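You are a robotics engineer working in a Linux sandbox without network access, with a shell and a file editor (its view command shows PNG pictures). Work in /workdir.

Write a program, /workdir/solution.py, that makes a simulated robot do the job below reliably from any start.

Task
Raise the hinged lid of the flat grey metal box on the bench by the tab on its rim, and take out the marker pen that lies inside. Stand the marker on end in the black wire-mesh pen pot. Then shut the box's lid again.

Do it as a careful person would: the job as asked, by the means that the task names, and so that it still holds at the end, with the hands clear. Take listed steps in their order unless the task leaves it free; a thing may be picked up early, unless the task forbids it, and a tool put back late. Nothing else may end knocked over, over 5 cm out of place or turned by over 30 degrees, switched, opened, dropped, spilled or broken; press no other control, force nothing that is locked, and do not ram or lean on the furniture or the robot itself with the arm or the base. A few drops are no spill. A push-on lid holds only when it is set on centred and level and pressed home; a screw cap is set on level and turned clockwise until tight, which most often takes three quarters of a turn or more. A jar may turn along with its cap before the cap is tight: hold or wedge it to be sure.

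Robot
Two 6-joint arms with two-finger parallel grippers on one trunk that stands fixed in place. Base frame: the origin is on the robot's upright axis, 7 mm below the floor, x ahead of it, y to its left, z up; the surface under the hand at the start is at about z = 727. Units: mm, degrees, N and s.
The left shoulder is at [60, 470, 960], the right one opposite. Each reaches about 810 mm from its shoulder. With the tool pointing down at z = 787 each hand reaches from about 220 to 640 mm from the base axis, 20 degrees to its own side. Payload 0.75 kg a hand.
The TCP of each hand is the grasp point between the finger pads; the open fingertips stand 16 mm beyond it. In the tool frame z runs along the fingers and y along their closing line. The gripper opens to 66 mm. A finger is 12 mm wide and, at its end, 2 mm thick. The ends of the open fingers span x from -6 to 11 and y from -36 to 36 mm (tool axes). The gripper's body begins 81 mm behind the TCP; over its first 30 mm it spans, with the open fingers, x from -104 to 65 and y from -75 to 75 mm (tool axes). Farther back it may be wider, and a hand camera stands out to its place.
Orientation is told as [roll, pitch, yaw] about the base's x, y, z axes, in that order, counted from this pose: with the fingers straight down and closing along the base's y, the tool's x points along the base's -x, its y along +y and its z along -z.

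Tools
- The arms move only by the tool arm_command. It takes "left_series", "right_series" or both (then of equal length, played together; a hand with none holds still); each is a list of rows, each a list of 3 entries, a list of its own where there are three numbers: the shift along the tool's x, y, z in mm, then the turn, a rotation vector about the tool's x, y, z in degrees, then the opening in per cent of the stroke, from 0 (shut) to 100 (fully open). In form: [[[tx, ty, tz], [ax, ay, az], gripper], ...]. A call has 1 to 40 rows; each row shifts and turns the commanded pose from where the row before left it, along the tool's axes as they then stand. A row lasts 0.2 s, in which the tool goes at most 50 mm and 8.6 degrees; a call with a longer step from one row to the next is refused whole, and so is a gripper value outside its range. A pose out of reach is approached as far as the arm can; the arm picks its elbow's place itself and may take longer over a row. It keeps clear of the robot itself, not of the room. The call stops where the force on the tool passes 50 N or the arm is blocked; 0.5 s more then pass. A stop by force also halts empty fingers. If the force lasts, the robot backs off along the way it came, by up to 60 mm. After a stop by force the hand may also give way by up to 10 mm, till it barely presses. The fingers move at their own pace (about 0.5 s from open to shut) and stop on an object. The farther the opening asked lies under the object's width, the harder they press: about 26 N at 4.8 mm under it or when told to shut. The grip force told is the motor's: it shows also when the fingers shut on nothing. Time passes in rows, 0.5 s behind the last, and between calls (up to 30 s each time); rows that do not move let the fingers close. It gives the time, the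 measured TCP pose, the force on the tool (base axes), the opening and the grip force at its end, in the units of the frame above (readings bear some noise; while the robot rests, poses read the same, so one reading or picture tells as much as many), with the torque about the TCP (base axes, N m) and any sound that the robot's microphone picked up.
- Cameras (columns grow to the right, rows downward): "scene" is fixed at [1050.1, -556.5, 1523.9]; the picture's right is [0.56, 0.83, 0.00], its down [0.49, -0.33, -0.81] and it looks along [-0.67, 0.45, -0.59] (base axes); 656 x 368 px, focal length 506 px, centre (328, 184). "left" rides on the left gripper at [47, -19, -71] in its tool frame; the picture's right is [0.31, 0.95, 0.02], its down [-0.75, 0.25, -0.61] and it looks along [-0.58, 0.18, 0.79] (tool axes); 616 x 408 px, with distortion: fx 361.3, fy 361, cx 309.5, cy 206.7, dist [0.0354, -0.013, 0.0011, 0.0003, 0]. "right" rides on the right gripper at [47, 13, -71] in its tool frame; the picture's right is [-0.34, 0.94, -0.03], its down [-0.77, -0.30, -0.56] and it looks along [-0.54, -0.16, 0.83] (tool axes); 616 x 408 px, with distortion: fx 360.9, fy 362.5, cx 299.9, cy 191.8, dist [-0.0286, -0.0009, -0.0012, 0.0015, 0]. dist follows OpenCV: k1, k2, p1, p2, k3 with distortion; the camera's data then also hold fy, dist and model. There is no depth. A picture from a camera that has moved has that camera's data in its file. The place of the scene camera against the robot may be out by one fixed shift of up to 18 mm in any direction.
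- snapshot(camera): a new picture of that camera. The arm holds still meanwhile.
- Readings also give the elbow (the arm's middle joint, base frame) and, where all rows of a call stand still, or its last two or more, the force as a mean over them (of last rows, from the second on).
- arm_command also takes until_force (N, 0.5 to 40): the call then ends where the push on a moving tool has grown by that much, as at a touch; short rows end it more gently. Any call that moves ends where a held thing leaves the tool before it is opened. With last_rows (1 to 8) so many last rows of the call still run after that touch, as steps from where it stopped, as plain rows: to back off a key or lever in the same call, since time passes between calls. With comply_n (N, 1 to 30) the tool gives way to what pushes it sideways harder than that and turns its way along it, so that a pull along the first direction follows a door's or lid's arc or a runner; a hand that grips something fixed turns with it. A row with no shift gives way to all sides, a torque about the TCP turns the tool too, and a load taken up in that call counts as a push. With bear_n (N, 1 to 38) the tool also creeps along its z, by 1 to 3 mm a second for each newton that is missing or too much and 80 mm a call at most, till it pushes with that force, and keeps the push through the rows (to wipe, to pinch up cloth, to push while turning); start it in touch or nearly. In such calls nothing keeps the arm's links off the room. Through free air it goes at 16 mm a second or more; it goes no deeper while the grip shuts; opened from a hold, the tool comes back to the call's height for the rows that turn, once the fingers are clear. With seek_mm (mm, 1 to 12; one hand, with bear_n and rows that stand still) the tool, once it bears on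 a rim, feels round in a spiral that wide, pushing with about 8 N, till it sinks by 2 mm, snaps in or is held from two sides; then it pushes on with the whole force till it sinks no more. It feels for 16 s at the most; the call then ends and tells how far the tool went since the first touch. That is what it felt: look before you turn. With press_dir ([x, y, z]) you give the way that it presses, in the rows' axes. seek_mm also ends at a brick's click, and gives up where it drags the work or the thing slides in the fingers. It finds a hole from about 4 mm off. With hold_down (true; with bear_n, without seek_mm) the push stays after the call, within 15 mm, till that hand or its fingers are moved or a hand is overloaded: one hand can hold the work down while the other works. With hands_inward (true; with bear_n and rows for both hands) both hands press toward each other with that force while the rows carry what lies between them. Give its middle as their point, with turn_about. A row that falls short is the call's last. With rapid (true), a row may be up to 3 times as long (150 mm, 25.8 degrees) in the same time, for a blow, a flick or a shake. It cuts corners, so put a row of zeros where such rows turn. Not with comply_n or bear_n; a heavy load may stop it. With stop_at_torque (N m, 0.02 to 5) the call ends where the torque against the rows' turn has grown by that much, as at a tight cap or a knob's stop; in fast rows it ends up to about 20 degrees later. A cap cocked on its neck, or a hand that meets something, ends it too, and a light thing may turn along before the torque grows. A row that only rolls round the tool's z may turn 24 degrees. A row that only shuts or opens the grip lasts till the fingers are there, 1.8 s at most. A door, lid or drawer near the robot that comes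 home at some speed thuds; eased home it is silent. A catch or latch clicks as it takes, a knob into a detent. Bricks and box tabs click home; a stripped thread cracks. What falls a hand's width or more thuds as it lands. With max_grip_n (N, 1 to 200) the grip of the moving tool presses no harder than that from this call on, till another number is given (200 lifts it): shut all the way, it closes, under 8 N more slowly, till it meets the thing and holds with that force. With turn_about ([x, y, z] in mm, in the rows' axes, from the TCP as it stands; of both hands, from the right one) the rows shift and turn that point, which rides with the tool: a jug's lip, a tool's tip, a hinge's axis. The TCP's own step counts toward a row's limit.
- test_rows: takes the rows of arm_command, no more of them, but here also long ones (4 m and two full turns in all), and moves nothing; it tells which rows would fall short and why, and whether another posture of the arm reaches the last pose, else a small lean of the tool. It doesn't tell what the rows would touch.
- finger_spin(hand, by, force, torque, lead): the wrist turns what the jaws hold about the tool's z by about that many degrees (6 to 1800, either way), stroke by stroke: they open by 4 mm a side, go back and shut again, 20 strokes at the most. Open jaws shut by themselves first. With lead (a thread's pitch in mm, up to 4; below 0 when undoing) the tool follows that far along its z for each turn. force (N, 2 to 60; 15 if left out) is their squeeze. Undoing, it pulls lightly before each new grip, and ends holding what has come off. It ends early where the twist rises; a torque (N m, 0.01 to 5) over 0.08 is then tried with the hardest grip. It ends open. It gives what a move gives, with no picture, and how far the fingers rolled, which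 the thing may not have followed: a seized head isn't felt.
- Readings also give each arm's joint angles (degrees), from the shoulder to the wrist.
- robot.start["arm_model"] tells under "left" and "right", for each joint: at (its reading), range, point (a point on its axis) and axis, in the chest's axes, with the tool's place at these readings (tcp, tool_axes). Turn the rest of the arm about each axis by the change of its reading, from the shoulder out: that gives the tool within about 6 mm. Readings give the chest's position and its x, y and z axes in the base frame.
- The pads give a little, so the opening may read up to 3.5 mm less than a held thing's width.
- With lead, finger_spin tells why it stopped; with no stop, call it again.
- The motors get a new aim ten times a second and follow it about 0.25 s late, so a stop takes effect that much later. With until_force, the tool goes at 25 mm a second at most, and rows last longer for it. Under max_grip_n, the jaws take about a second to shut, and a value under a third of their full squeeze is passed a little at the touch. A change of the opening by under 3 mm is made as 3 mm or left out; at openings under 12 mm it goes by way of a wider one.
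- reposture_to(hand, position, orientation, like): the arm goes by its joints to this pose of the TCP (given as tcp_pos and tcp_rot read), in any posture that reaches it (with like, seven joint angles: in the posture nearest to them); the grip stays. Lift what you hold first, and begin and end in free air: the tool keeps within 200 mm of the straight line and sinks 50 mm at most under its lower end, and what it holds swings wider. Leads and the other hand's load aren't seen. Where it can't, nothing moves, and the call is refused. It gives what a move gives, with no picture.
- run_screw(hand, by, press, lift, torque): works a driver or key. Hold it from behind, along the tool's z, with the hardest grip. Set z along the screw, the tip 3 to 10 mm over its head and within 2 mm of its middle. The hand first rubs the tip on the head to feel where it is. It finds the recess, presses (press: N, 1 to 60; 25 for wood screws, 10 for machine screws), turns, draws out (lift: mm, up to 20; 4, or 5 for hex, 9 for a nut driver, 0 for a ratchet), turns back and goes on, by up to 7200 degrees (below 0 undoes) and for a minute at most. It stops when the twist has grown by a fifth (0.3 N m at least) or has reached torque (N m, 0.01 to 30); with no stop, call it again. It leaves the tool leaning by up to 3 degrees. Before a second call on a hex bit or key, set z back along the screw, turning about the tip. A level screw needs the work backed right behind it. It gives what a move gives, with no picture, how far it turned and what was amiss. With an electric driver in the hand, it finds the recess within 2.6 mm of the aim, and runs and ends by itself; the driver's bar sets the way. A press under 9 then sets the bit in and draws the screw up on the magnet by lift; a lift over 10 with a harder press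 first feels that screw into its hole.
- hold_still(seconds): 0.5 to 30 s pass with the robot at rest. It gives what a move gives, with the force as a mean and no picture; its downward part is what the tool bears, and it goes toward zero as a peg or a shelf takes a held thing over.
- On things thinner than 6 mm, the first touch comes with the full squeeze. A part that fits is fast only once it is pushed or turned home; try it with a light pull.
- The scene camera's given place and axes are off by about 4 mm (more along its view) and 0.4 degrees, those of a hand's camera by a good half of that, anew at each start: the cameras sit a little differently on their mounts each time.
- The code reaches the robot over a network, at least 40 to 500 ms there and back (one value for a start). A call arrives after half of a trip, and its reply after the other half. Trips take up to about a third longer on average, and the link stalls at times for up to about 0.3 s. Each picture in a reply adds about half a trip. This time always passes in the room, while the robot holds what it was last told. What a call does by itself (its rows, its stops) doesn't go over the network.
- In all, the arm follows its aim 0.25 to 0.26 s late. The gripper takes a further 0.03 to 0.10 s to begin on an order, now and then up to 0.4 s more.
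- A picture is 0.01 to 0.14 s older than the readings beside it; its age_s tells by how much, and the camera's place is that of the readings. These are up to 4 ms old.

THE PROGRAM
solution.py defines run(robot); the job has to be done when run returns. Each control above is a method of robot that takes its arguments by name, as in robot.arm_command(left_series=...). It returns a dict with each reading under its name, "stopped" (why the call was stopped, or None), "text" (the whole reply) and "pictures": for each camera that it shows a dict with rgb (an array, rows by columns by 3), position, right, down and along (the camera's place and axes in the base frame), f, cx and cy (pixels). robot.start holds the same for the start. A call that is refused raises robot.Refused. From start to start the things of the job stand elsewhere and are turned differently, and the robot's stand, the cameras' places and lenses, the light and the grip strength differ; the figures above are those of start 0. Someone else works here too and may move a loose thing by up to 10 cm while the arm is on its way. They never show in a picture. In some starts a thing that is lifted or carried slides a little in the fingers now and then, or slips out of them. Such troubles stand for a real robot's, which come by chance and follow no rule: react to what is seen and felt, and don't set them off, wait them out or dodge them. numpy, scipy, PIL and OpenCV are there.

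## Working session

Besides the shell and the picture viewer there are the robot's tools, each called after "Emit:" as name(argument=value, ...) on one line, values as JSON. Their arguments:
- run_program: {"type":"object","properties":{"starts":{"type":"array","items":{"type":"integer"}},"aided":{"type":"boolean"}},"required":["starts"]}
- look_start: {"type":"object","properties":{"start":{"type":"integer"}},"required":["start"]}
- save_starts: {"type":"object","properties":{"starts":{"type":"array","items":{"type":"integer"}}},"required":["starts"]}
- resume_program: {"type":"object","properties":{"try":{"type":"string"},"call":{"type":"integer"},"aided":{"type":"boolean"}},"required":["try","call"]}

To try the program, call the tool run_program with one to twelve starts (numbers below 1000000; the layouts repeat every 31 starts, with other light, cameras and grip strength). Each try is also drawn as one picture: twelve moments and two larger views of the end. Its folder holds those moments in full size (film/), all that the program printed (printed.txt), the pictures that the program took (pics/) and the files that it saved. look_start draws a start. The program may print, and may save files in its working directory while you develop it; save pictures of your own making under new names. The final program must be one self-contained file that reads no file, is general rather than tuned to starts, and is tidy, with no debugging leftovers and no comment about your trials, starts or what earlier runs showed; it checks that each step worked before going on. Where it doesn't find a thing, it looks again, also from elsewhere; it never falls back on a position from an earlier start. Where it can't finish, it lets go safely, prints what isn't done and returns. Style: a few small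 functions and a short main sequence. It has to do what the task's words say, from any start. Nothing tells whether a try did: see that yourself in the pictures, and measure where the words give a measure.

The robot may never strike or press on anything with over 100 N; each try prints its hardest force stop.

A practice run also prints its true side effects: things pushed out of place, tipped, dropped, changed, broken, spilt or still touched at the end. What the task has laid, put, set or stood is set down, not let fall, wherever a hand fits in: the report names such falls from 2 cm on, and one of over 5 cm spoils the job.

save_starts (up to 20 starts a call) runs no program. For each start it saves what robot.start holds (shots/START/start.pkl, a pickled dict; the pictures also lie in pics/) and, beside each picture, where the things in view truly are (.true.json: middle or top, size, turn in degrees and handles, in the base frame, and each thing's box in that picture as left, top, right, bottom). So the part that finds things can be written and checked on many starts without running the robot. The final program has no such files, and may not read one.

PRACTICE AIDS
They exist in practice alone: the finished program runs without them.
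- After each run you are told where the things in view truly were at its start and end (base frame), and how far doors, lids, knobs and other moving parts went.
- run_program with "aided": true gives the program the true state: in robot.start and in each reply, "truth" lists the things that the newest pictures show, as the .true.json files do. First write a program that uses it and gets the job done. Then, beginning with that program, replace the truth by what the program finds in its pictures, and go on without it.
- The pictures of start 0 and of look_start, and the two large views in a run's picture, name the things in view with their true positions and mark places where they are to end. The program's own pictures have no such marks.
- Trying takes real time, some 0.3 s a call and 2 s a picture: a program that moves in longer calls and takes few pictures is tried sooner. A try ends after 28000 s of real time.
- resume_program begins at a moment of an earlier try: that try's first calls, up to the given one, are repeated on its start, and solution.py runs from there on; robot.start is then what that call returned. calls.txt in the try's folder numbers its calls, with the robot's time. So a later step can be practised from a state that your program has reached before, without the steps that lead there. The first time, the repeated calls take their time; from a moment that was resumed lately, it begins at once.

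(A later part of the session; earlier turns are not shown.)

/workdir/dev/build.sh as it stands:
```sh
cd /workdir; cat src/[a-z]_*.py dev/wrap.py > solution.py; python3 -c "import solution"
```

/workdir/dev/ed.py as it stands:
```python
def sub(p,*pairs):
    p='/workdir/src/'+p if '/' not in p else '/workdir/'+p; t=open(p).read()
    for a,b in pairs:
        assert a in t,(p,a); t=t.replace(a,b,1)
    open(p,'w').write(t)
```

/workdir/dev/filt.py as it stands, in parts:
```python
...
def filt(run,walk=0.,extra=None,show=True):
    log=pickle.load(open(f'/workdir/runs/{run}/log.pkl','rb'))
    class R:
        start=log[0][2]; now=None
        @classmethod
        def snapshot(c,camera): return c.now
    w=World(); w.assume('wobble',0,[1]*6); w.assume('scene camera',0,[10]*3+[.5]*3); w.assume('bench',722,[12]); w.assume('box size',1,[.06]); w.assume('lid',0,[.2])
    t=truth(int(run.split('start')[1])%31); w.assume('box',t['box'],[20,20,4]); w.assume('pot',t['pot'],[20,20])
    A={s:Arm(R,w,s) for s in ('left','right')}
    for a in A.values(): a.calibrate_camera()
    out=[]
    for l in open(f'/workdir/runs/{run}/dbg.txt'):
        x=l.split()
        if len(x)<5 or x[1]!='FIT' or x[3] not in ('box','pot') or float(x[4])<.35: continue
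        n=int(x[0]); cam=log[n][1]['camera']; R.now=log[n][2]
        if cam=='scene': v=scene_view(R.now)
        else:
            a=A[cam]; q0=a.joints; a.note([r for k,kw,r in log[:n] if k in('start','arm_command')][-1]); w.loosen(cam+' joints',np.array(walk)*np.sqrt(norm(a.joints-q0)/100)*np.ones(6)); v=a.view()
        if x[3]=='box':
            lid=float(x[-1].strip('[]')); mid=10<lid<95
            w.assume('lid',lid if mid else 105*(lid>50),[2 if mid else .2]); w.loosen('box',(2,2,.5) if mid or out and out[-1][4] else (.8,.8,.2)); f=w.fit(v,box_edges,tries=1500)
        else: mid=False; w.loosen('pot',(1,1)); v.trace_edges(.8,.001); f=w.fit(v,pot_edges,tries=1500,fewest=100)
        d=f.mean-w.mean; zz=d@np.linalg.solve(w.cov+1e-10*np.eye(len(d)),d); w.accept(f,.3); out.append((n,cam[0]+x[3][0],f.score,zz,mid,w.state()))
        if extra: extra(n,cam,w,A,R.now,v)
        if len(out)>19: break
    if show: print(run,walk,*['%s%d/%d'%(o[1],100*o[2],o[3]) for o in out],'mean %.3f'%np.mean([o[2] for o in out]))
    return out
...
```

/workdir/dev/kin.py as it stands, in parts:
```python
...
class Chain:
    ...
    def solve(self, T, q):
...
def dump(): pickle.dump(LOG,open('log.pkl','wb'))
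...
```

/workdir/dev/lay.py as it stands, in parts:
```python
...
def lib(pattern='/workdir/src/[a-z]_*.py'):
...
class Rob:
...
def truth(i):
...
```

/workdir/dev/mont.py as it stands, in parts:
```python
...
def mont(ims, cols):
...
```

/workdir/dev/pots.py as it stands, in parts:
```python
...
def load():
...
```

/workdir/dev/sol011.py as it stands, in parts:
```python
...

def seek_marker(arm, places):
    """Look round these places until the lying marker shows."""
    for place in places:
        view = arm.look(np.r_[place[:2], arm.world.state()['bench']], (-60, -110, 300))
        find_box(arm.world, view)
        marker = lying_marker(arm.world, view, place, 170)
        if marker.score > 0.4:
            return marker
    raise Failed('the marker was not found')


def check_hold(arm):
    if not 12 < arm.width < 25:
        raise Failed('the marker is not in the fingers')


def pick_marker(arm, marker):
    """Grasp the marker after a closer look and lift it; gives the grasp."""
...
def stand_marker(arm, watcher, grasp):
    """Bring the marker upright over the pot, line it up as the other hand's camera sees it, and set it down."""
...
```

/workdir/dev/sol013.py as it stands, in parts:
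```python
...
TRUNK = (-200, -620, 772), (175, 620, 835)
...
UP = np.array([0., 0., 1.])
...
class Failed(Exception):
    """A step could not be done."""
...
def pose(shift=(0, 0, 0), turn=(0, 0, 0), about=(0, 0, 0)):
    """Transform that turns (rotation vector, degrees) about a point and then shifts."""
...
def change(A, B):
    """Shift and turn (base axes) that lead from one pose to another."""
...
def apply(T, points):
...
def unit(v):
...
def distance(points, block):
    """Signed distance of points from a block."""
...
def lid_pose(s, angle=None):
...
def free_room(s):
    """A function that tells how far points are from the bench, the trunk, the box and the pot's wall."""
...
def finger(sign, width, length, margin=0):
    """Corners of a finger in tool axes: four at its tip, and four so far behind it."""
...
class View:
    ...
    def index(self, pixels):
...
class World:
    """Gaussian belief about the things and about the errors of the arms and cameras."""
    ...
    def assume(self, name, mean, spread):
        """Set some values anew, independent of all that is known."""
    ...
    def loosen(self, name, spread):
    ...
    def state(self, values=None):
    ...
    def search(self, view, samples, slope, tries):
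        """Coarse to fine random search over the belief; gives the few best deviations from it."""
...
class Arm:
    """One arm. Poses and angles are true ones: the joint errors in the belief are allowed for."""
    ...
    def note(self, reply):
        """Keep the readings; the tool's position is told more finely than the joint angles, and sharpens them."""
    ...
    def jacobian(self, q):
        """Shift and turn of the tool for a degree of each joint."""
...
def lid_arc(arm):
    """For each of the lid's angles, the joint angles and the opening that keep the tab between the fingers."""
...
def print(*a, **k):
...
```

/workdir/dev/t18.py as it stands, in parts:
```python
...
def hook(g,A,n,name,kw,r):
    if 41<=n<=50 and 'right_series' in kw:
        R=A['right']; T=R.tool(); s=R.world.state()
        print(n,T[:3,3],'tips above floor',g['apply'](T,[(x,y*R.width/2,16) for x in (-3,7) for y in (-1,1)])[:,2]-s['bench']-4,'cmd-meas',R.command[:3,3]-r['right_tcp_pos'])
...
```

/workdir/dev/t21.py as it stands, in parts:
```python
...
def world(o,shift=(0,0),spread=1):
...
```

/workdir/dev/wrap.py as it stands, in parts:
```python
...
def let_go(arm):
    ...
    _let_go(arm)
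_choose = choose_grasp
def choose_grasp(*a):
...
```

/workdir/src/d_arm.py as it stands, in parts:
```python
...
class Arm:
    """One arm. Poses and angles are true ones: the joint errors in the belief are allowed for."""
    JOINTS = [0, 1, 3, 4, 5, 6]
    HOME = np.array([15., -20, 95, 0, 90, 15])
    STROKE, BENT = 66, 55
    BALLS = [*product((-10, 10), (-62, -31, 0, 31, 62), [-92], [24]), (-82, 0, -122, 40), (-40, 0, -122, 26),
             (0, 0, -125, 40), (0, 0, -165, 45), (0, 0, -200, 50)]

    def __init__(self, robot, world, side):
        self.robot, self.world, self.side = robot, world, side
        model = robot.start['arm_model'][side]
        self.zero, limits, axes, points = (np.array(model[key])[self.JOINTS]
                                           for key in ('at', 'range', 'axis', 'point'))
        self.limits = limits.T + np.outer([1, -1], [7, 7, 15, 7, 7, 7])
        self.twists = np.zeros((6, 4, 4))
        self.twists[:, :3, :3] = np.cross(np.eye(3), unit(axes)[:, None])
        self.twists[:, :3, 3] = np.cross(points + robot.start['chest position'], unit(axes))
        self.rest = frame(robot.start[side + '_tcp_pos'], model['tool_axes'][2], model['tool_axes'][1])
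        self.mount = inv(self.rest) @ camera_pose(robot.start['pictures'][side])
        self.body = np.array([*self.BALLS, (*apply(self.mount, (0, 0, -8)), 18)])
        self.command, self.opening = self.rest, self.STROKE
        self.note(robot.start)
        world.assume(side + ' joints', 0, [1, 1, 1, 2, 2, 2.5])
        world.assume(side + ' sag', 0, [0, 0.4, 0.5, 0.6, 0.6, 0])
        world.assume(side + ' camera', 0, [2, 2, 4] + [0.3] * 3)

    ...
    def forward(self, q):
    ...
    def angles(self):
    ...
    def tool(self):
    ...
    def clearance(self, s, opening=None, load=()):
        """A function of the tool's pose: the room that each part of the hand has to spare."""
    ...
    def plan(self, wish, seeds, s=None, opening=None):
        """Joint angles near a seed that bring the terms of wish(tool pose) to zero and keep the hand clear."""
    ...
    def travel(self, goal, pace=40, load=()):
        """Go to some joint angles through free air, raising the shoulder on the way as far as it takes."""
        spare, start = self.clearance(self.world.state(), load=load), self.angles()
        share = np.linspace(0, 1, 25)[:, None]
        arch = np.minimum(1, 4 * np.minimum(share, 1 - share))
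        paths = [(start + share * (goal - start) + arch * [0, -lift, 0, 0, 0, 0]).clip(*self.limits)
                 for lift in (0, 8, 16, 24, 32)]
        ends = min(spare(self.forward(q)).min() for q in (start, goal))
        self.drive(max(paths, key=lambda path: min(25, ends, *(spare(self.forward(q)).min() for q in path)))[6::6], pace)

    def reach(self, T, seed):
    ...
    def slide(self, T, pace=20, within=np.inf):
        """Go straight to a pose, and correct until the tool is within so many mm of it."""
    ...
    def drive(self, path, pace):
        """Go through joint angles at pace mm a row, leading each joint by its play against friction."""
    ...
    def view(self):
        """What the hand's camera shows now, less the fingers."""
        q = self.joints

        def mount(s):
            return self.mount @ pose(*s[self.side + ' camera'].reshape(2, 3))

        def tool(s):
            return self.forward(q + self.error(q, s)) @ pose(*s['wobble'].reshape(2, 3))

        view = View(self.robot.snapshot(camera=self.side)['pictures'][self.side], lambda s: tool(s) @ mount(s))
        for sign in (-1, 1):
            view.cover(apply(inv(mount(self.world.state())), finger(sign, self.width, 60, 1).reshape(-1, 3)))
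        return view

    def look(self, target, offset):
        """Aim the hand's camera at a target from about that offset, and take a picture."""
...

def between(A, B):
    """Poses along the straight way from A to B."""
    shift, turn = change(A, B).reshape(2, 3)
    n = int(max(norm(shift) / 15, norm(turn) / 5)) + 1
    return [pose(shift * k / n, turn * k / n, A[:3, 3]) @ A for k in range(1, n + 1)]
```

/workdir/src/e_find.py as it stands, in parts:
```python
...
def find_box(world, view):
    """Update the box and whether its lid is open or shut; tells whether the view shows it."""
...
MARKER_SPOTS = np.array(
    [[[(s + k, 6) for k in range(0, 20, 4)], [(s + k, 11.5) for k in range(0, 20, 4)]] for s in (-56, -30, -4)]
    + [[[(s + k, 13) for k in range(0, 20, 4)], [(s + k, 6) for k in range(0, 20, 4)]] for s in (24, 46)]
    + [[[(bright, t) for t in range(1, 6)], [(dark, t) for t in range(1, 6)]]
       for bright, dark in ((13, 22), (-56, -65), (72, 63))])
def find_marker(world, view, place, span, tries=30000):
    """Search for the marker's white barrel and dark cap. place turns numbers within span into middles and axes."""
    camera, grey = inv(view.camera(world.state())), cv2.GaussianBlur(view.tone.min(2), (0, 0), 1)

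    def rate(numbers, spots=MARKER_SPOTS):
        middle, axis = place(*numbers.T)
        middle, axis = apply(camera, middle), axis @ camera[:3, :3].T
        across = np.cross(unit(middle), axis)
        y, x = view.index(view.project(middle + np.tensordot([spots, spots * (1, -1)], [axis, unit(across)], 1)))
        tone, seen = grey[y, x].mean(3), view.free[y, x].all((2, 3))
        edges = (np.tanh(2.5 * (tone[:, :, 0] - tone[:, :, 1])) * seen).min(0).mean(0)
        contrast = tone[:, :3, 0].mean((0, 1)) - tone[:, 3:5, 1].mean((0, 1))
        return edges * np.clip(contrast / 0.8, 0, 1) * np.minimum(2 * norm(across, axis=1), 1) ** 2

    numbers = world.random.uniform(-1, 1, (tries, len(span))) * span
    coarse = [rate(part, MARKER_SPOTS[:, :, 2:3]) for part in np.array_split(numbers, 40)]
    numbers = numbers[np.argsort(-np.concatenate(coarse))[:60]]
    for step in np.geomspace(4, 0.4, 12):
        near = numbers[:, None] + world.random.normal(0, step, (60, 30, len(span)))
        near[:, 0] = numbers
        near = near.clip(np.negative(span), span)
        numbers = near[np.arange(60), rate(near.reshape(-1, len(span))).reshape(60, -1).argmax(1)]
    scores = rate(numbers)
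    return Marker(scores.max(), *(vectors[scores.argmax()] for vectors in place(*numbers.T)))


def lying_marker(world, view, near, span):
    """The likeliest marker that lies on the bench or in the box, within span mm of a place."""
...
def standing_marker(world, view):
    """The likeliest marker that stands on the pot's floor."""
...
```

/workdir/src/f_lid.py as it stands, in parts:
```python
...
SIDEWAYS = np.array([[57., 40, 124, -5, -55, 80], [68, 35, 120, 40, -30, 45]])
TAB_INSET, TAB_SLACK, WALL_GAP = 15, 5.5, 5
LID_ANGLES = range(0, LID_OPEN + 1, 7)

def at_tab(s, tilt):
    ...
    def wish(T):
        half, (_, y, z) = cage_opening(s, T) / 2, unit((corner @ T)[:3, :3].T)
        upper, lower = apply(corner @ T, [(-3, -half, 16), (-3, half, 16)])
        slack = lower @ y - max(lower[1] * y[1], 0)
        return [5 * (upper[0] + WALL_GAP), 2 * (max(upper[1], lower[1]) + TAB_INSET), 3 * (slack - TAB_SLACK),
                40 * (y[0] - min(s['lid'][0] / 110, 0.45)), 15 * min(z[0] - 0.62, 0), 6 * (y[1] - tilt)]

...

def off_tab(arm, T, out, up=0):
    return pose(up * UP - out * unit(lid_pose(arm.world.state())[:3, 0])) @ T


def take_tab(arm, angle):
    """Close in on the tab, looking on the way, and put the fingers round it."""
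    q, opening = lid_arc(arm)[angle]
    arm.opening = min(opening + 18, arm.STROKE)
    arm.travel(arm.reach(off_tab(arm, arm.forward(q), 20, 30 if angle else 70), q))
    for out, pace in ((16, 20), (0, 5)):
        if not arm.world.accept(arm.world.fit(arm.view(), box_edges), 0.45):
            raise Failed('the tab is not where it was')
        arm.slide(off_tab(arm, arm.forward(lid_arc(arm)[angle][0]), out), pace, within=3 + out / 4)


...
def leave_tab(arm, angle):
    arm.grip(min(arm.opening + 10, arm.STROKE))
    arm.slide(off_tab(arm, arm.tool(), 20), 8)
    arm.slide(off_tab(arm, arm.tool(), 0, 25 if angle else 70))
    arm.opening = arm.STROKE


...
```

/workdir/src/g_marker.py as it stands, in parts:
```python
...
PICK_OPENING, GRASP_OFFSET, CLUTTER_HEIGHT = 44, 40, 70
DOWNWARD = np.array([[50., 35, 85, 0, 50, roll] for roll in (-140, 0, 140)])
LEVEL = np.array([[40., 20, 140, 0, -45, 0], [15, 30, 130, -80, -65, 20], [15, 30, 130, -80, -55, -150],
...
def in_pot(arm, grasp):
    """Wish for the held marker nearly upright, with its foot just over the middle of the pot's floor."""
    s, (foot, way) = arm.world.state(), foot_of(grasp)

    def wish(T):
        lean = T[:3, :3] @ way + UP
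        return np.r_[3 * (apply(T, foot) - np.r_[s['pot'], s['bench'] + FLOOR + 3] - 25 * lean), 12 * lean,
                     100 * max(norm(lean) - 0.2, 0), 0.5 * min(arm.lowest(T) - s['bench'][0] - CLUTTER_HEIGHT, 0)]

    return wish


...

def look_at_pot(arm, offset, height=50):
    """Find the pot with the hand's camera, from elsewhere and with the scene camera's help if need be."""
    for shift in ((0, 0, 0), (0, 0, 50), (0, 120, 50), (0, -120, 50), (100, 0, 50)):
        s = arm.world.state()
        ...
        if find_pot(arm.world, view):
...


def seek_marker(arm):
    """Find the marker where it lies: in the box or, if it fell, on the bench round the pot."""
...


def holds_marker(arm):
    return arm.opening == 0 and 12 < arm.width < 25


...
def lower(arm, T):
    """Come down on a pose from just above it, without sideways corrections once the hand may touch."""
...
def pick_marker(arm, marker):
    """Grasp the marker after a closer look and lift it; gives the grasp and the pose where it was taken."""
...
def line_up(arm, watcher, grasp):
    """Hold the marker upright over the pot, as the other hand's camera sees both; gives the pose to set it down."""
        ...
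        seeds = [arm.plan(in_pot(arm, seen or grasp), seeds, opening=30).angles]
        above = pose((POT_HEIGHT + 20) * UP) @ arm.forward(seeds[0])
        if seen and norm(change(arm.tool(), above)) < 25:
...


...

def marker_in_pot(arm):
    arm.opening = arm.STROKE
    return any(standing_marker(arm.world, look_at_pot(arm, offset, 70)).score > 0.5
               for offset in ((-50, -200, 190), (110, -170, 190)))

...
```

```bash
cd /workdir/dev && cat > t24.py <<'EOF'
from lay import *
import re,collections
globals().update(lib())
P=sum((pickle.load(open(f'/workdir/runs/01{k}_start30/probe.pkl','rb')) for k in (4,5)),[]); D=[]
w=World(); a=Arm(Rob(30),w,'left')
for par,B,t in P:
    m=re.search(r"\(row 2: the arm would meet the robot's body; short by ([\d.]+) mm and ([\d.]+)",t)
    if m: D.append((par,pose((float(m[1]),0,0))@B,float(m[2])))
print(len(D),a.body[-1])
b0=np.array([(10,62,-92,15),(-10,62,-92,15),(0,0,-125,25),(0,0,-160,25),(0,0,-200,30),a.body[-1],(40,-15,-110,15)],float)
def res(x,full=False):
    b=x.reshape(-1,4); d=np.array([distance(apply(T,b[:,:3]),TRUNK)-b[:,3] for _,T,_ in D])
    return d if full else np.r_[d.min(1),0.08*(x-b0.ravel())]
r=least_squares(res,b0.ravel(),loss='soft_l1'); d=res(r.x,1)
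for k,b in enumerate(r.x.reshape(-1,4)): m=d.argmin(1)==k; print(b.round(),m.sum(),np.percentile(d.min(1)[m],[0,25,75,100]).round(1) if m.any() else '')
d=np.array([distance(apply(T,a.body[:,:3]),TRUNK)-a.body[:,3] for _,T,_ in D])
for k,b in enumerate(a.body): 
    m=d.argmin(1)==k
    if m.any(): print('old',b.round(),m.sum(),np.percentile(d.min(1)[m],[0,25,75,100]).round(1))
pickle.dump(D,open('/tmp/D.pkl','wb'))
EOF
python3 t24.py; ls ../runs/013_start17/film | head -3; python3 - <<'EOF'
import cv2,glob
from mont import mont
fs=sorted(glob.glob('/workdir/runs/013_start17/film/*')); print(len(fs),cv2.imread(fs[0]).shape)
EOF
```

```text
321 [ 52.37 -18.96 -75.19  18.  ]
[  7.  61. -92.  17.] 96 [-5.2 -0.7  0.7  4.2]
[  4.  34. -51.  28.] 13 [-6.7 -1.1  1.6  4.9]
[  -2.   -1. -127.   23.] 2 [-0.7 -0.4  0.4  0.7]
[   3.    5. -162.    7.] 9 [-1.6 -0.5  0.3  2.6]
[   6.   -2. -207.   22.] 94 [-6.4 -1.5  1.6 22.4]
[ 58. -16. -84.   6.] 107 [-5.2 -1.   1.   6.8]
[  32.   -8. -106.    6.] 0 
old [-10.  62. -92.  24.] 11 [-13.2  -9.    2.4  24.7]
old [ 10. -62. -92.  24.] 4 [-12.9 -12.3  -8.5  -8. ]
old [ 10.  62. -92.  24.] 86 [-14.9 -11.1  -9.3  11.6]
old [   0.    0. -125.   40.] 7 [-19.8 -16.9  -7.2  -2.9]
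old [   0.    0. -165.   45.] 33 [-35.5 -31.4 -17.6  -8.8]
old [   0.    0. -200.   50.] 115 [-36.1 -21.7 -17.1   2.3]
old [ 52. -19. -75.  18.] 65 [-15.5  -7.4  -3.7  -0.7]
00_0s.png
01_7s.png
02_21s.png
12 (400, 640, 3)
```

```bash
cd /workdir/dev && python3 - <<'EOF'
import cv2,glob
from mont import mont
ims=[]
for s in (17,22):
    fs=sorted(glob.glob(f'/workdir/runs/013_start{s}/film/*')); print([f.split('/')[-1] for f in fs][2:9])
    ims+= [cv2.imread(sorted(glob.glob(f'/workdir/runs/013_start{s}/pics/*scene.png'))[-1])[:368,:640],cv2.imread(fs[5 if s==17 else 8])[:368]]
cv2.imwrite('/workdir/view/a.png',mont(ims,2))
EOF
```

```text
['02_21s.png', '03_36s.png', '04_48s.png', '05_63s.png', '06_77s.png', '07_88s.png', '08_103s.png']
['02_14s.png', '03_28s.png', '04_41s.png', '05_59s.png', '06_65s.png', '07_81s.png', '08_95s.png']
```

View /workdir/view/a.png

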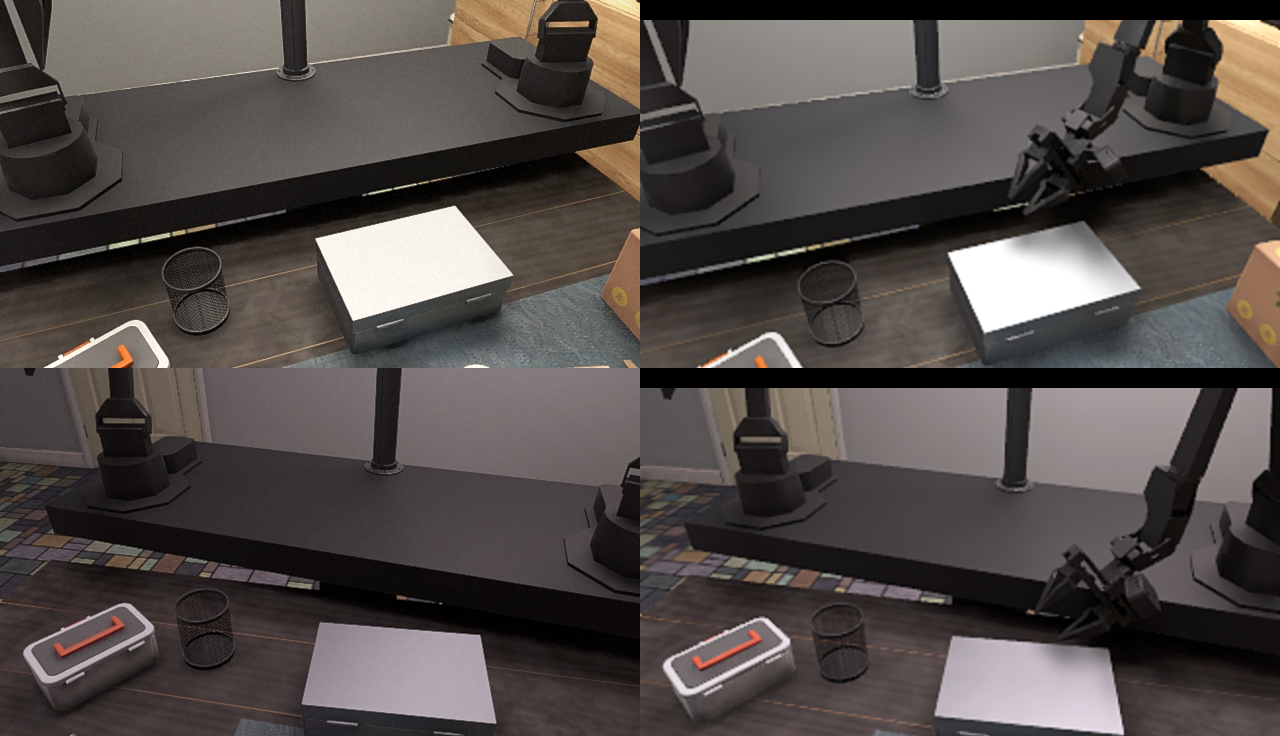

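```bash
cd /workdir/dev && python3 - <<'EOF'
from ed import sub
sub('d_arm.py',("(0, 0, -125, 40), (0, 0, -165, 45), (0, 0, -200, 50)]","(0, 0, -125, 36), (0, 0, -165, 36), (0, 0, -205, 40)]"),("apply(self.mount, (0, 0, -8)), 18","apply(self.mount, (0, 0, -12)), 22"),("[-92], [24]","[-92], [26]"))
EOF
cat > t25.py <<'EOF'
from lay import *
globals().update(lib())
GB=np.array([(7,61,-92,17),(-7,61,-92,17),(7,-61,-92,17),(4,34,-51,28),(-2,-1,-127,23),(6,-2,-207,22),(58,-16,-84,6)],float)
for i in (17,22,3,5,14,10,1,4):
    r=Rob(i); w=World(); t=truth(i)
    for k,v in t.items(): w.assume(k,v,[1e-3]*len(v))
    a=Arm(r,w,'left'); arc=lid_arc(a); s=w.state()
    for ang in (0,7,14) if i in(17,22) else (0,):
        s['lid'][0]=ang; q,o=arc[ang]; T=a.forward(q); L=unit((inv(lid_pose(s))@T)[:3,:3].T); c=a.clearance(s,o)(T); n=len(a.body)
        fing=free_room(s)(apply(T,np.concatenate([finger(sg,o,b)[1] for sg in(-1,1) for b in range(0,70,5)]))).min()
        print(i,ang,t['box'].round().astype(int),t['box size'],'y',L[1],'z',L[2],'op %.0f'%o,'guard',(distance(apply(T,GB[:,:3]),TRUNK)-GB[:,3]).round().astype(int),'fing %.0f'%fing,'body',c[:n].argmin(),int(c[:n].min()))
EOF
python3 t25.py
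```

```text
17 0 [357  27   1] [0.96] y [-0.08  0.42 -0.91] z [ 0.25 -0.87 -0.42] op 27 guard [38 50 51 41 33 14  5] fing 2 body 15 -11
17 7 [357  27   1] [0.96] y [ 0.01  0.75 -0.66] z [ 0.33 -0.62 -0.71] op 53 guard [38 51 72 42 54 90 17] fing 5 body 15 -4
17 14 [357  27   1] [0.96] y [ 0.12  0.66 -0.74] z [ 0.52 -0.67 -0.52] op 42 guard [29 42 76 39 48 82 21] fing 5 body 15 0
22 0 [368 146  10] [0.94] y [-0.01  0.88 -0.47] z [ 0.33 -0.44 -0.84] op 62 guard [33 45 58 45 40 76 14] fing 5 body 15 -4
22 7 [368 146  10] [0.94] y [ 0.05  0.8  -0.6 ] z [ 0.45 -0.55 -0.7 ] op 63 guard [30 42 74 44 51 92 18] fing 4 body 15 -1
22 14 [368 146  10] [0.94] y [ 0.13  0.64 -0.76] z [ 0.62 -0.65 -0.45] op 40 guard [17 28 78 37 40 78 22] fing 5 body 15 1
3 0 [383   6   9] [0.95] y [-0.01  0.67 -0.74] z [ 0.51 -0.64 -0.58] op 42 guard [27 38 50 46 16 35 11] fing 5 body 13 0
5 0 [382  95   8] [0.94] y [-0.01  0.63 -0.78] z [ 0.45 -0.69 -0.57] op 38 guard [34 46 53 50 23 28 14] fing 5 body 13 0
14 0 [383  45  -2] [1.02] y [-0.01  0.55 -0.83] z [ 0.46 -0.74 -0.49] op 33 guard [46 58 50 54 31 16 12] fing 5 body 15 0
10 0 [386  25   4] [1.04] y [-0.01  0.5  -0.87] z [ 0.45 -0.77 -0.45] op 30 guard [35 47 55 49 23 23  9] fing 5 body 15 0
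1 0 [390  15   4] [0.98] y [-0.01  0.49 -0.87] z [ 0.48 -0.76 -0.43] op 30 guard [42 54 59 56 28 18 17] fing 5 body 15 0
4 0 [389  90   0] [1.03] y [-0.01  0.48 -0.88] z [ 0.51 -0.75 -0.42] op 29 guard [41 53 57 54 26 18 13] fing 5 body 13 0
```

```bash
cd /workdir/dev && python3 - <<'EOF'
from lay import *
globals().update(lib())
log=pickle.load(open('/workdir/runs/013_start6/log.pkl','rb'))
class R: start=log[0][2]
a=Arm(R,World(),'right'); print(a.limits)
for n,(name,kw,r) in enumerate(log[:63]):
    if name!='arm_command' or 'right_series' not in kw: continue
    q=a.joints.copy()
    for k,(sh,tu,_) in enumerate(kw['right_series']):
        a.command=a.command@pose(sh,tu)
        if n==60:
            for _ in range(30): J=a.jacobian(q); q+=np.linalg.solve(J.T@J+1e-4*np.eye(6),J.T@change(a.forward(q),a.command))
            if k%4==0 or 17<k<22: print(k+1,q.round(1))
    a.note(r)
    if n>=57: print(n,a.joints.round(1),len(kw['right_series']))
EOF
```

```text
[[-168.  -97.   17. -168.  -98. -168.]
 [ 168.   63.  163.  168.  119.  168.]]
57 [   9.3   18.8  134.7  -85.5  -57.1 -148.6] 7
58 [   9.     2.4  131.5  -98.3  -59.1 -125.5] 8
1 [   8.7    2.7  130.5  -95.2  -55.8 -123.4]
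5 [   8.     4.4  128.9  -83.7  -43.7 -116.2]
9 [   7.2    5.5  127.3  -72.2  -31.5 -109. ]
13 [   6.5    6.5  125.7  -60.7  -19.4 -101.8]
17 [  5.8   7.5 124.2 -49.2  -7.3 -94.6]
19 [  5.4   8.1 123.4 -43.4  -1.2 -91. ]
20 [  5.3   8.3 123.  -40.5   1.8 -89.2]
21 [  5.1   8.6 122.6 -37.6   4.9 -87.4]
22 [  4.9   8.9 122.2 -34.8   7.9 -85.6]
25 [  4.4   9.6 121.  -26.1  17.  -80.1]
29 [  3.7  10.7 119.4 -14.6  29.2 -72.9]
33 [  2.9  11.7 117.8  -3.1  41.3 -65.7]
37 [  2.2  12.8 116.1   8.6  53.7 -58.3]
60 [  5.6   7.4 124.1 -50.2  -0.3 -81.7] 40
62 [  5.6   7.4 124.1 -50.2  -0.3 -81.7] 3
```

```bash
cd /workdir && grep -h SWING runs/013_start{16,30,6}/dbg.txt; sed 's/, /,/g; s/\.0\b//g' runs/013_start16/dbg.txt | cut -c1-130 | grep -v lambda | awk '($1>=10 && $1<=15) || ($1>=85 && $1<=95)'
```

```text
SWING 4 6 7 8 8 8 9 8 8 9 8 3 6 5 7
SWING 8 5 6 6 6 5 7 6 6 5 7 7 5 4 3
SWING 5 6 7 7 8 8 9 8 8 8 7 7 0 7 7
SWING 9 10 8 8 7 5 6 5 7 6 6 6 7 5 2
SWING 2 7 8 5 6 7 9 9 9 10 2 4 6 5 5
SWING 8 7 7 7 6 9 3 3 4 5 5 6 5 5 5
10 34.2 left 6 p [313,38.3,779.8] q [56,46,124,-9,-66,79] F [-4,6,10] w 42.9 0
11 FIT 8 box 0.65 ok [715.2] [422.3,-6.3,-12.8] [0.99] [0]
12 37.7 left 4 p [326.2,32.7,779.2] q [55,46,122,-11,-63,80] F [-7,8,9] w 42.9 0.1
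13 40 left 4 p [330.5,36.1,803.5] q [55,43,124,-10,-65,85] F [5,-7,-15] w 25.3 0.4
14 41.6 left 3 p [333.6,36.5,823.5] q [55,40,125,-8,-64,90] F [8,-7,-16] w 22.7 1.3
15 43.1 left 3 p [339.1,34.2,842.6] q [55,36,125,-7,-60,94] F [6,-8,-17] w 22.7 0.9
85 228.5 left 3 p [350.1,30.2,860.1] q [55,33,124,-6,-55,97] F [4,-2,5] w 20.5 0.9
86 230.2 left 4 p [341.8,33.2,841.6] q [55,37,124,-8,-60,94] F [1,-6,5] w 20.5 0.5
87 231.9 left 4 p [336,34.6,820.6] q [54,41,124,-10,-64,90] F [-6,7,10] w 20.5 0.5
88 233.7 left 4 p [333.1,34.4,799.8] q [54,44,122,-11,-65,86] F [-5,6,10] w 24 0.5
89 236.4 left 9 p [332.1,32.9,778.9] q [54,47,121,-13,-63,80] F [-5,7,7] w 25.6 0 NOTE ['heard: thud'] None
90 237.9 left 3 p [332.1,32.9,778.9] q [54,47,121,-13,-63,80] F [-2,6,7] w 34.6 0
91 239.8 left 5 p [314.4,36.5,782.1] q [56,46,124,-9,-65,79] F [6,-7,-15] w 34.6 0
92 242 left 6 p [313.8,37.8,857.9] q [56,31,129,-10,-56,80] F [6,-9,-15] w 34.6 0.1
93 247.9 left 25 p [281.7,94.1,1005.4] q [54,9,90,13,72,22] F [-10,12,-6] w 65.6 0
94 FIT 28 box 0.75 ok (0.75/53 0.75/53 0.14/-22 0.31/1) [712.7] [429.5,-9.2,-12.7] [0.989] [0]
95 255.3 left 13 p [343.7,398.9,1147.7] q [14,-22,96,0,88,14] F [11,-4,8] w 65.6 0.2
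```

```bash
cd /workdir/dev && python3 - <<'EOF'
from ed import sub
sub('d_arm.py',("""        q = self.joints

        def mount""","""        q = self.joints
        self.world.loosen(self.side + ' joints', [0.05 * np.sqrt(norm(q - self.viewed))] * 6)
        self.viewed = q

        def mount"""),
("less the fingers.\"\"\"","less the fingers. The joints' errors drift from view to view.\"\"\""),
("self.command, self.opening = self.rest, self.STROKE","self.command, self.opening, self.viewed = self.rest, self.STROKE, self.zero"),
("""        share = np.linspace(0, 1, 25)[:, None]
        arch = np.minimum(1, 4 * np.minimum(share, 1 - share))
        paths = [(start + share * (goal - start) + arch * [0, -lift, 0, 0, 0, 0]).clip(*self.limits)
                 for lift in (0, 8, 16, 24, 32)]
        ends = min(spare(self.forward(q)).min() for q in (start, goal))
        self.drive(max(paths, key=lambda path: min(25, ends, *(spare(self.forward(q)).min() for q in path)))[6::6], pace)
""","""        paths = [joint_path(start, goal, lift).clip(*self.limits) for lift in (0, 8, 16, 24, 32)]
        best = max(paths, key=lambda path: min(25, *(spare(self.forward(q)).min() for q in path)))
        self.drive(best[2::2], pace)
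"""),
("""def between(A, B):""","""def joint_path(start, goal, lift):
    \"\"\"Joint angles from start to goal, the shoulder lifted on the way. The rolls pause while the wrist is straight.\"\"\"
    share = np.linspace(0, 1, 25)
    path = start + np.outer(share, goal - start)
    rolled = np.cumsum(np.minimum(np.abs(path[1:, 4] + path[:-1, 4]) / 50, 1) ** 3 + 1e-3)
    path[1:, 3::2] = start[3::2] + np.outer(rolled / rolled[-1], (goal - start)[3::2])
    path[:, 1] -= lift * np.minimum(1, 4 * np.minimum(share, 1 - share))
    return path


def between(A, B):"""))
sub('f_lid.py',("15, 5.5, 5\n","15, 5.5, 6.5\n"),
("6 * (y[1] - tilt)]","6 * (y[1] - tilt),\n                25 * max(y[1] - 0.55, 0)]"),
("""def off_tab(arm, T, out, up=0):
    return pose(up * UP - out * unit(lid_pose(arm.world.state())[:3, 0])) @ T
""","""def off_tab(arm, q, out, up=0):
    \"\"\"Joint angles with the fingers so much farther out from the lid and up, the hand turned aside if need be.\"\"\"
    T = pose(up * UP - out * unit(lid_pose(arm.world.state())[:3, 0])) @ arm.forward(q)
    return arm.plan(lambda now: change(now, T) * np.repeat([3, 0.3], 3), [q]).angles if out else q
"""),
("arm.travel(arm.reach(off_tab(arm, arm.forward(q), 20, 30 if angle else 70), q))","arm.travel(off_tab(arm, q, 20, 30 if angle else 70))"),
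("((16, 20), (0, 5))","((14, 20), (0, 5))"),
("arm.slide(off_tab(arm, arm.forward(lid_arc(arm)[angle][0]), out), pace","arm.slide(arm.forward(off_tab(arm, lid_arc(arm)[angle][0], out)), pace"),
("""    arm.slide(off_tab(arm, arm.tool(), 20), 8)
    arm.slide(off_tab(arm, arm.tool(), 0, 25 if angle else 70))
""","""    q = arm.angles()
    arm.slide(arm.forward(off_tab(arm, q, 25 if angle else 16)), 8)
    arm.slide(arm.forward(off_tab(arm, q, 25, 25 if angle else 70)))
"""))
sub('e_find.py',("""    camera, grey = inv(view.camera(world.state())), cv2.GaussianBlur(view.tone.min(2), (0, 0), 1)
""","""    camera = inv(view.camera(world.state()))
    tones = cv2.GaussianBlur(np.dstack([view.tone.min(2), view.tone.max(2)]), (0, 0), 1)
    channel = (np.arange(len(MARKER_SPOTS)) >= 3).astype(int).reshape(-1, 1, 1, 1)
"""),("grey[y, x].mean(3)","tones[y, x, channel].mean(3)"))
t=open('/workdir/src/g_marker.py').read()
a=t.index('def seek_marker'); b=t.index('def holds_marker')
t=t[:a]+'''def seek_marker(arm, places):
    """The marker, if it lies near one of the places."""
    for place in places:
        view = arm.look(np.r_[place, arm.world.state()['bench']], (-50, -100, 320))
        find_box(arm.world, view)
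        marker = lying_marker(arm.world, view, place, 170)
        if marker.score > 0.5:
            return marker
    return None


def marker_in_pot(arm):
    arm.opening = arm.STROKE
    return any(standing_marker(arm.world, look_at_pot(arm, offset)).score > 0.45 for offset in POT_VIEWS)


'''+t[b:]
a=t.rindex('def marker_in_pot')
t=t[:a]+'''def stand_marker(arm, watcher, marker):
    """Carry the marker from where it lies into the pot; if that fails on the way, lay it back."""
    grasp, taken = pick_marker(arm, marker)
    try:
        lower(arm, line_up(arm, watcher, grasp))
    except Failed:
        if holds_marker(arm):
            watcher.travel(watcher.HOME)
            arm.slide(pose(100 * UP) @ arm.tool())
            arm.travel(arm.plan(lambda T: change(T, pose(120 * UP) @ taken), DOWNWARD).angles, 25)
            lower(arm, taken)
        raise
    let_go(arm)
    watcher.travel(watcher.HOME)


def move_marker(arm, watcher):
    """Get the marker into the pot, from the box or from where it fell, and see that it stands there."""
    look_at_pot(arm, POT_VIEWS[0])
    box, pot = arm.world.state()['box'][:2], arm.world.state()['pot']
    for places in ([box], [pot + (60, 90), pot + (-70, 90), pot + (0, -110), box - (120, 0)]):
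        marker = seek_marker(arm, places)
        if marker:
            stand_marker(arm, watcher, marker)
        if marker_in_pot(arm):
            return arm.travel(arm.HOME)
    raise Failed('the marker is not in the pot')


'''
t=t.replace('height=50','height=70').replace("FLOOR + 3]","FLOOR - 4]").replace("with its foot just over the","with its foot on the").replace("DOWNWARD = np","POT_VIEWS = (-50, -160, 230), (150, -60, 230), (-100, 110, 240)\nDOWNWARD = np",1).replace("POT_HEIGHT + 20","POT_HEIGHT + 25")
open('/workdir/src/g_marker.py','w').write(t)
sub('dev/wrap.py',("_choose = ","""def marker_in_pot(arm):
    arm.opening = arm.STROKE
    return any([standing_marker(arm.world, look_at_pot(arm, offset)).score > 0.45 for offset in POT_VIEWS])
_choose = """))
EOF
python3 t25.py | head -6; cd ..; sh dev/build.sh
```

```text
17 0 [357  27   1] [0.96] y [-0.08  0.38 -0.92] z [ 0.23 -0.89 -0.39] op 26 guard [40 52 51 41 35 13  6] fing 2 body 15 -11
17 7 [357  27   1] [0.96] y [-0.01  0.58 -0.81] z [ 0.3  -0.77 -0.56] op 35 guard [35 49 72 40 45 64 15] fing 5 body 15 -6
17 14 [357  27   1] [0.96] y [ 0.11  0.56 -0.82] z [ 0.5  -0.75 -0.44] op 34 guard [27 40 76 37 41 67 21] fing 6 body 15 -1
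22 0 [368 146  10] [0.94] y [-0.05  0.59 -0.81] z [ 0.27 -0.77 -0.58] op 35 guard [29 41 61 41 29 42  9] fing 4 body 15 -9
22 7 [368 146  10] [0.94] y [ 0.04  0.59 -0.81] z [ 0.37 -0.76 -0.54] op 35 guard [28 40 74 42 38 62 17] fing 6 body 15 -2
22 14 [368 146  10] [0.94] y [ 0.12  0.49 -0.86] z [ 0.6  -0.73 -0.33] op 30 guard [12 23 74 33 25 56 19] fing 6 body 15 0
```

Emit:
run_program(starts=[17,22,2,14], aided=true)

```text
start 17: the program ran to its end; ended at 268 s after 100 calls; force stops 0; side effects: none; picture: runs/016_start17/film.png
truly, at the start (base frame, mm): cash box lid middle [354.0, 27.0, 783.0], turned to -0.0 degrees (shut 0.0, open 105.0); pen pot top [304.0, -280.0, 715.0], turned -134.0 degrees; pen pot middle [304.0, -280.0, 760.0], turned -134.0 degrees; cash box middle [357.0, 27.0, 737.0], turned -89.0 degrees; orange carrying handle middle [423.0, -409.0, 782.0], turned to -0.0 degrees (shut 0.0, open 95.0); craft case lid middle [414.0, -413.0, 770.0], turned to -0.0 degrees (shut 0.0, open 112.0); orange clasp middle [363.0, -435.0, 755.0], turned to -0.0 degrees (shut 0.0, open 80.0); card trimming middle [517.0, -316.0, 713.0], turned 67.0 degrees; craft case middle [412.0, -414.0, 737.0], turned -67.0 degrees; card trimming middle [535.0, -304.0, 714.0], turned 32.0 degrees; beige film offcut middle [506.0, -341.0, 711.0], its own corners [[497.0, -327.0, 711.0], [501.0, -356.0, 711.0], [515.0, -354.0, 711.0], [510.0, -325.0, 711.0]], 100% lying open; card trimming middle [531.0, -341.0, 713.0], turned -18.0 degrees; card trimming middle [545.0, -327.0, 714.0], turned -51.0 degrees; green film offcut middle [545.0, -334.0, 712.0], its own corners [[528.0, -316.0, 712.0], [537.0, -357.0, 711.0], [563.0, -353.0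, 714.0], [554.0, -310.0, 711.0]], 100% lying open; pink film offcut middle [510.0, -372.0, 711.0], its own corners [[503.0, -365.0, 711.0], [506.0, -381.0, 711.0], [516.0, -380.0, 711.0], [514.0, -363.0, 711.0]], 100% lying open; card trimming middle [537.0, -353.0, 714.0], turned -34.0 degrees
truly, at the end (base frame, mm): cash box lid middle [374.0, 22.0, 783.0], turned to -0.0 degrees (shut 0.0, open 105.0); marker pen middle [319.0, -283.0, 783.0], turned 17.0 degrees; pen pot top [304.0, -280.0, 715.0], turned -134.0 degrees; orange carrying handle middle [423.0, -409.0, 782.0], turned to -0.0 degrees (shut 0.0, open 95.0); craft case lid middle [414.0, -413.0, 770.0], turned to -0.0 degrees (shut 0.0, open 112.0); orange clasp middle [363.0, -435.0, 755.0], turned to -0.0 degrees (shut 0.0, open 80.0); pen pot middle [304.0, -280.0, 760.0], turned -134.0 degrees
truly, parts that move: cash box lid turns from 0 (shut) to 105 (open) degrees: -0 at the start, -0 to 105 on the way, -0 at the end; orange carrying handle turns from 0 (shut) to 95 (open) degrees: -0 at the start, -0 to -0 on the way, -0 at the end; craft case lid turns from 0 (shut) to 112 (open) degrees: -0 at the start, -0 to -0 on the way, -0 at the end; orange clasp turns from 0 (shut) to 80 (open) degrees: -0 at the start, -0 to -0 on the way, -0 at the end
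trying to stand the marker in the pot: a pose was out of reach

start 22: the program ran to its end; ended at 228 s after 96 calls; force stops 0; side effects: none; picture: runs/016_start22/film.png
truly, at the start (base frame, mm): cash box lid middle [365.0, 145.0, 790.0], turned to -0.0 degrees (shut 0.0, open 105.0); pen pot top [349.0, -157.0, 725.0], turned 47.0 degrees; pen pot middle [349.0, -157.0, 770.0], turned 47.0 degrees; cash box middle [368.0, 146.0, 746.0], turned -80.0 degrees; orange carrying handle middle [438.0, -291.0, 791.0], turned to -0.0 degrees (shut 0.0, open 95.0); craft case lid middle [433.0, -300.0, 780.0], turned to -0.0 degrees (shut 0.0, open 112.0); card trimming middle [553.0, -172.0, 723.0], turned 73.0 degrees; craft case middle [432.0, -302.0, 747.0], turned -28.0 degrees; beige film offcut middle [544.0, -197.0, 721.0], its own corners [[534.0, -185.0, 721.0], [541.0, -213.0, 721.0], [554.0, -210.0, 721.0], [547.0, -182.0, 721.0]], 100% lying open; card trimming middle [570.0, -158.0, 723.0], turned 38.0 degrees; card trimming middle [570.0, -195.0, 723.0], turned -11.0 degrees; pink film offcut middle [551.0, -229.0, 721.0], its own corners [[544.0, -222.0, 721.0], [548.0, -238.0, 721.0], [559.0, -235.0, 721.0], [555.0, -219.0, 721.0]], 100% lying open; card trimming middle [582.0, -180.0, 723.0], turned -45.0 degrees; green film offcut middle [583.0, -187.0, 722.0], its own corners [[564.0, -171.0, 723.0], [578.0, -211.0, 721.0], [602.0, -204.0, 725.0], [589.0, -162.0, 721.0]], 100% lying open; card trimming middle [577.0, -205.0, 723.0], turned -51.0 degrees; cream film offcut middle [559.0, -249.0, 726.0], its own corners [[572.0, -248.0, 723.0], [550.0, -240.0, 726.0], [550.0, -245.0, 733.0], [571.0, -252.0, 731.0]],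 86% lying open
truly, at the end (base frame, mm): cash box lid middle [368.0, 148.0, 790.0], turned to -0.0 degrees (shut 0.0, open 105.0); marker pen middle [352.0, -161.0, 792.0], turned 116.0 degrees; pen pot top [349.0, -158.0, 725.0], turned 46.0 degrees; orange carrying handle middle [438.0, -291.0, 791.0], turned to -0.0 degrees (shut 0.0, open 95.0); craft case lid middle [433.0, -300.0, 780.0], turned to -0.0 degrees (shut 0.0, open 112.0); craft case middle [432.0, -302.0, 747.0], turned -28.0 degrees
truly, parts that move: cash box lid turns from 0 (shut) to 105 (open) degrees: -0 at the start, -0 to 105 on the way, -0 at the end; orange carrying handle turns from 0 (shut) to 95 (open) degrees: -0 at the start, -0 to -0 on the way, -0 at the end; craft case lid turns from 0 (shut) to 112 (open) degrees: -0 at the start, -0 to -0 on the way, -0 at the end; orange clasp turns from 0 (shut) to 80 (open) degrees: -0 at the start, -0 to -0 on the way, -0 at the end

start 2: the program ran to its end; ended at 242 s after 99 calls; force stops 0; side effects: none; picture: runs/016_start2/film.png
truly, at the start (base frame, mm): cash box lid middle [398.0, 43.0, 785.0], turned to -0.0 degrees (shut 0.0, open 105.0); pen pot top [302.0, -258.0, 717.0], turned 86.0 degrees; cash box middle [402.0, 43.0, 739.0], turned -81.0 degrees; pen pot middle [302.0, -258.0, 762.0], turned 86.0 degrees; orange carrying handle middle [468.0, -378.0, 783.0], turned to -0.0 degrees (shut 0.0, open 95.0); orange clasp middle [402.0, -381.0, 756.0], turned to -0.0 degrees (shut 0.0, open 80.0); craft case lid middle [457.0, -378.0, 772.0], turned to -0.0 degrees (shut 0.0, open 112.0); craft case middle [455.0, -378.0, 739.0], turned -87.0 degrees; card trimming middle [546.0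, -308.0, 715.0], turned 65.0 degrees; beige film offcut middle [534.0, -332.0, 713.0], its own corners [[526.0, -319.0, 713.0], [529.0, -348.0, 713.0], [543.0, -346.0, 713.0], [539.0, -317.0, 713.0]], 100% lying open; card trimming middle [565.0, -297.0, 715.0], turned 30.0 degrees; piece of cardboard middle [733.0, 176.0, 714.0], turned -91.0 degrees; white blossom sprig middle [719.0, 18.0, 751.0], turned 51.0 degrees; coral blossom sprig middle [690.0, -54.0, 752.0], turned -17.0 degrees; card trimming middle [560.0, -333.0, 715.0], turned -21.0 degrees; pink film offcut middle [537.0, -364.0, 713.0], its own corners [[531.0, -357.0, 713.0], [533.0, -373.0, 713.0], [543.0, -372.0, 713.0], [542.0, -355.0, 713.0]], 100% lying open
truly, at the end (base frame, mm): cash box lid middle [401.0, 39.0, 785.0], turned to -0.0 degrees (shut 0.0, open 105.0); marker pen middle [307.0, -245.0, 785.0], turned 93.0 degrees; pen pot top [302.0, -258.0, 717.0], turned 86.0 degrees; orange carrying handle middle [468.0, -378.0, 783.0], turned to -0.0 degrees (shut 0.0, open 95.0); craft case lid middle [457.0, -378.0, 772.0], turned to -0.0 degrees (shut 0.0, open 112.0); pen pot middle [302.0, -258.0, 762.0], turned 86.0 degrees; craft case middle [455.0, -378.0, 739.0], turned -87.0 degrees
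truly, parts that move: cash box lid turns from 0 (shut) to 105 (open) degrees: -0 at the start, -0 to 105 on the way, -0 at the end; orange carrying handle turns from 0 (shut) to 95 (open) degrees: -0 at the start, -0 to -0 on the way, -0 at the end; orange clasp turns from 0 (shut) to 80 (open) degrees: -0 at the start, -0 to -0 on the way, -0 at the end; craft case lid turns from 0 (shut) to 112 (open) degrees: -0 at the start, -0 to -0 on the way, -0 at the end
trying to shut the box: a pose was out of reach

start 14: the program ran to its end; ended at 274 s after 102 calls; force stops 0; side effects: none; picture: runs/016_start14/film.png
truly, at the start (base frame, mm): cash box lid middle [379.0, 45.0, 787.0], turned to -0.0 degrees (shut 0.0, open 105.0); pen pot top [403.0, -152.0, 715.0], turned -37.0 degrees; pen pot middle [403.0, -152.0, 760.0], turned -37.0 degrees; cash box middle [383.0, 45.0, 738.0], turned -92.0 degrees; orange carrying handle middle [440.0, -373.0, 781.0], turned to -0.0 degrees (shut 0.0, open 95.0); craft case lid middle [432.0, -380.0, 770.0], turned to -0.0 degrees (shut 0.0, open 112.0)
truly, at the end (base frame, mm): cash box lid middle [387.0, 46.0, 787.0], turned to -0.0 degrees (shut 0.0, open 105.0); marker pen middle [409.0, -136.0, 780.0], turned 102.0 degrees; orange carrying handle middle [440.0, -373.0, 781.0], turned to -0.0 degrees (shut 0.0, open 95.0); craft case lid middle [432.0, -380.0, 770.0], turned to -0.0 degrees (shut 0.0, open 112.0); orange clasp middle [392.0, -418.0, 754.0], turned to -0.0 degrees (shut 0.0, open 80.0); craft case middle [431.0, -381.0, 737.0], turned -47.0 degrees
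truly, parts that move: cash box lid turns from 0 (shut) to 105 (open) degrees: -0 at the start, -0 to 105 on the way, -0 at the end; orange carrying handle turns from 0 (shut) to 95 (open) degrees: -0 at the start, -0 to -0 on the way, -0 at the end; craft case lid turns from 0 (shut) to 112 (open) degrees: -0 at the start, -0 to -0 on the way, -0 at the end; orange clasp turns from 0 (shut) to 80 (open) degrees: -0 at the start, -0 to -0 on the way, -0 at the end
```

```bash
cd /workdir && cp solution.py dev/sol016.py; sh dev/brief.sh '016*' | cut -c1-700
```

```text
== 016_start14
B(-0,471,42) b91 p75 P[403,-152,760] b76 b86 b82 b72 B(70.2,472,42) M[384,45,724],-92,0 b75 r6-11 B(105,472,42) b74 p69 b64 #13L63 p75 b65 #16L52 B(105,479,44) M[415,-170,907],110,75 p58 #18H58 M[407,-149,901],85,79 p55 #20H79 M[414,-149,782],93,79 P[405,-151,760] M[409,-136,780],102,68 p59 #22S91 p55 #24S68 p45! p71 p52 #28S21 b71 b76 b80 B(31.3,479,44) b73 r4-10 B(-0,479,44) b78
== 016_start17
B(-0,440,29) P[304,-280,760] b80 p84 b86 b88 b79 b72 B(67.4,446,25) M[363,23,724],-88,0 b69 r3-11 B(105,446,25) M[363,22,724],-88,0 b76 p65 b61 #13L86 p84 b91 #16L54 B(105,456,29) M[311,-286,903],-89,90 p64 #18H54 M[315,-285,783],-148,92 <56 right right hand out of reach,approached as far as the arm can: row 5 (row 5> 
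   a pose was out of reach
  <59 right right hand out of reach,approached as far as the arm can: row 1 (row 1> M[319,-283,783],17,90 p56 b60 #21L19 p56 #23S75 p63 #25S53 p58 #27S70 b75 b67 b78 B(30.9,457,29) b69 r4-9 B(-0,460,27) b83
== 016_start2
B(-0,484,56) P[302,-258,762] b89 p74 b79 b68 b77 b72 B(66.5,484,56) M[402,43,726],-81,0 b69 r5-10 B(105,484,56) b71 p64 b73 #13L80 p16! b85 #16L51 M[299,-249,903],78,88 p57 #18H72 M[307,-248,795],-98,93 M[307,-245,785],93,90 p57 #20S81 p70 #22S48 p59 #24S66 b65 b60 b64 B(33.7,484,56) b69 r6-9 <91 left left hand out of reach,approached as far as the arm can: row 1 (row 1:> 
   a pose was out of reach
  <93 left thud> <95 left left hand out of reach,approached as far as the arm can: row 9 (row 9:> B(-0,487,54) b74
== 016_start22
B(-0,448,160) b90 p80 b75 P[349,-157,770] b74 b80 b71 B(70.5,448,160) M[368,146,734],-80,0 b67 r6-10 B(105,448,160) b76 p59 b74 #13L85 p78 b90 #16L56 B(105,451,163) M[348,-175,908],-68,93 p69 #18H76 M[352,-162,792],-70,91 M[351,-161,792],145,90 P[349,-158,770] p55 #20S83 M[352,-161,792],116,90 p58 #22S51 p53 #24S69 b74 b69 b77 B(31.5,451,163) b58 <90 left thud> r5-8 B(-0,451,163) b71
```

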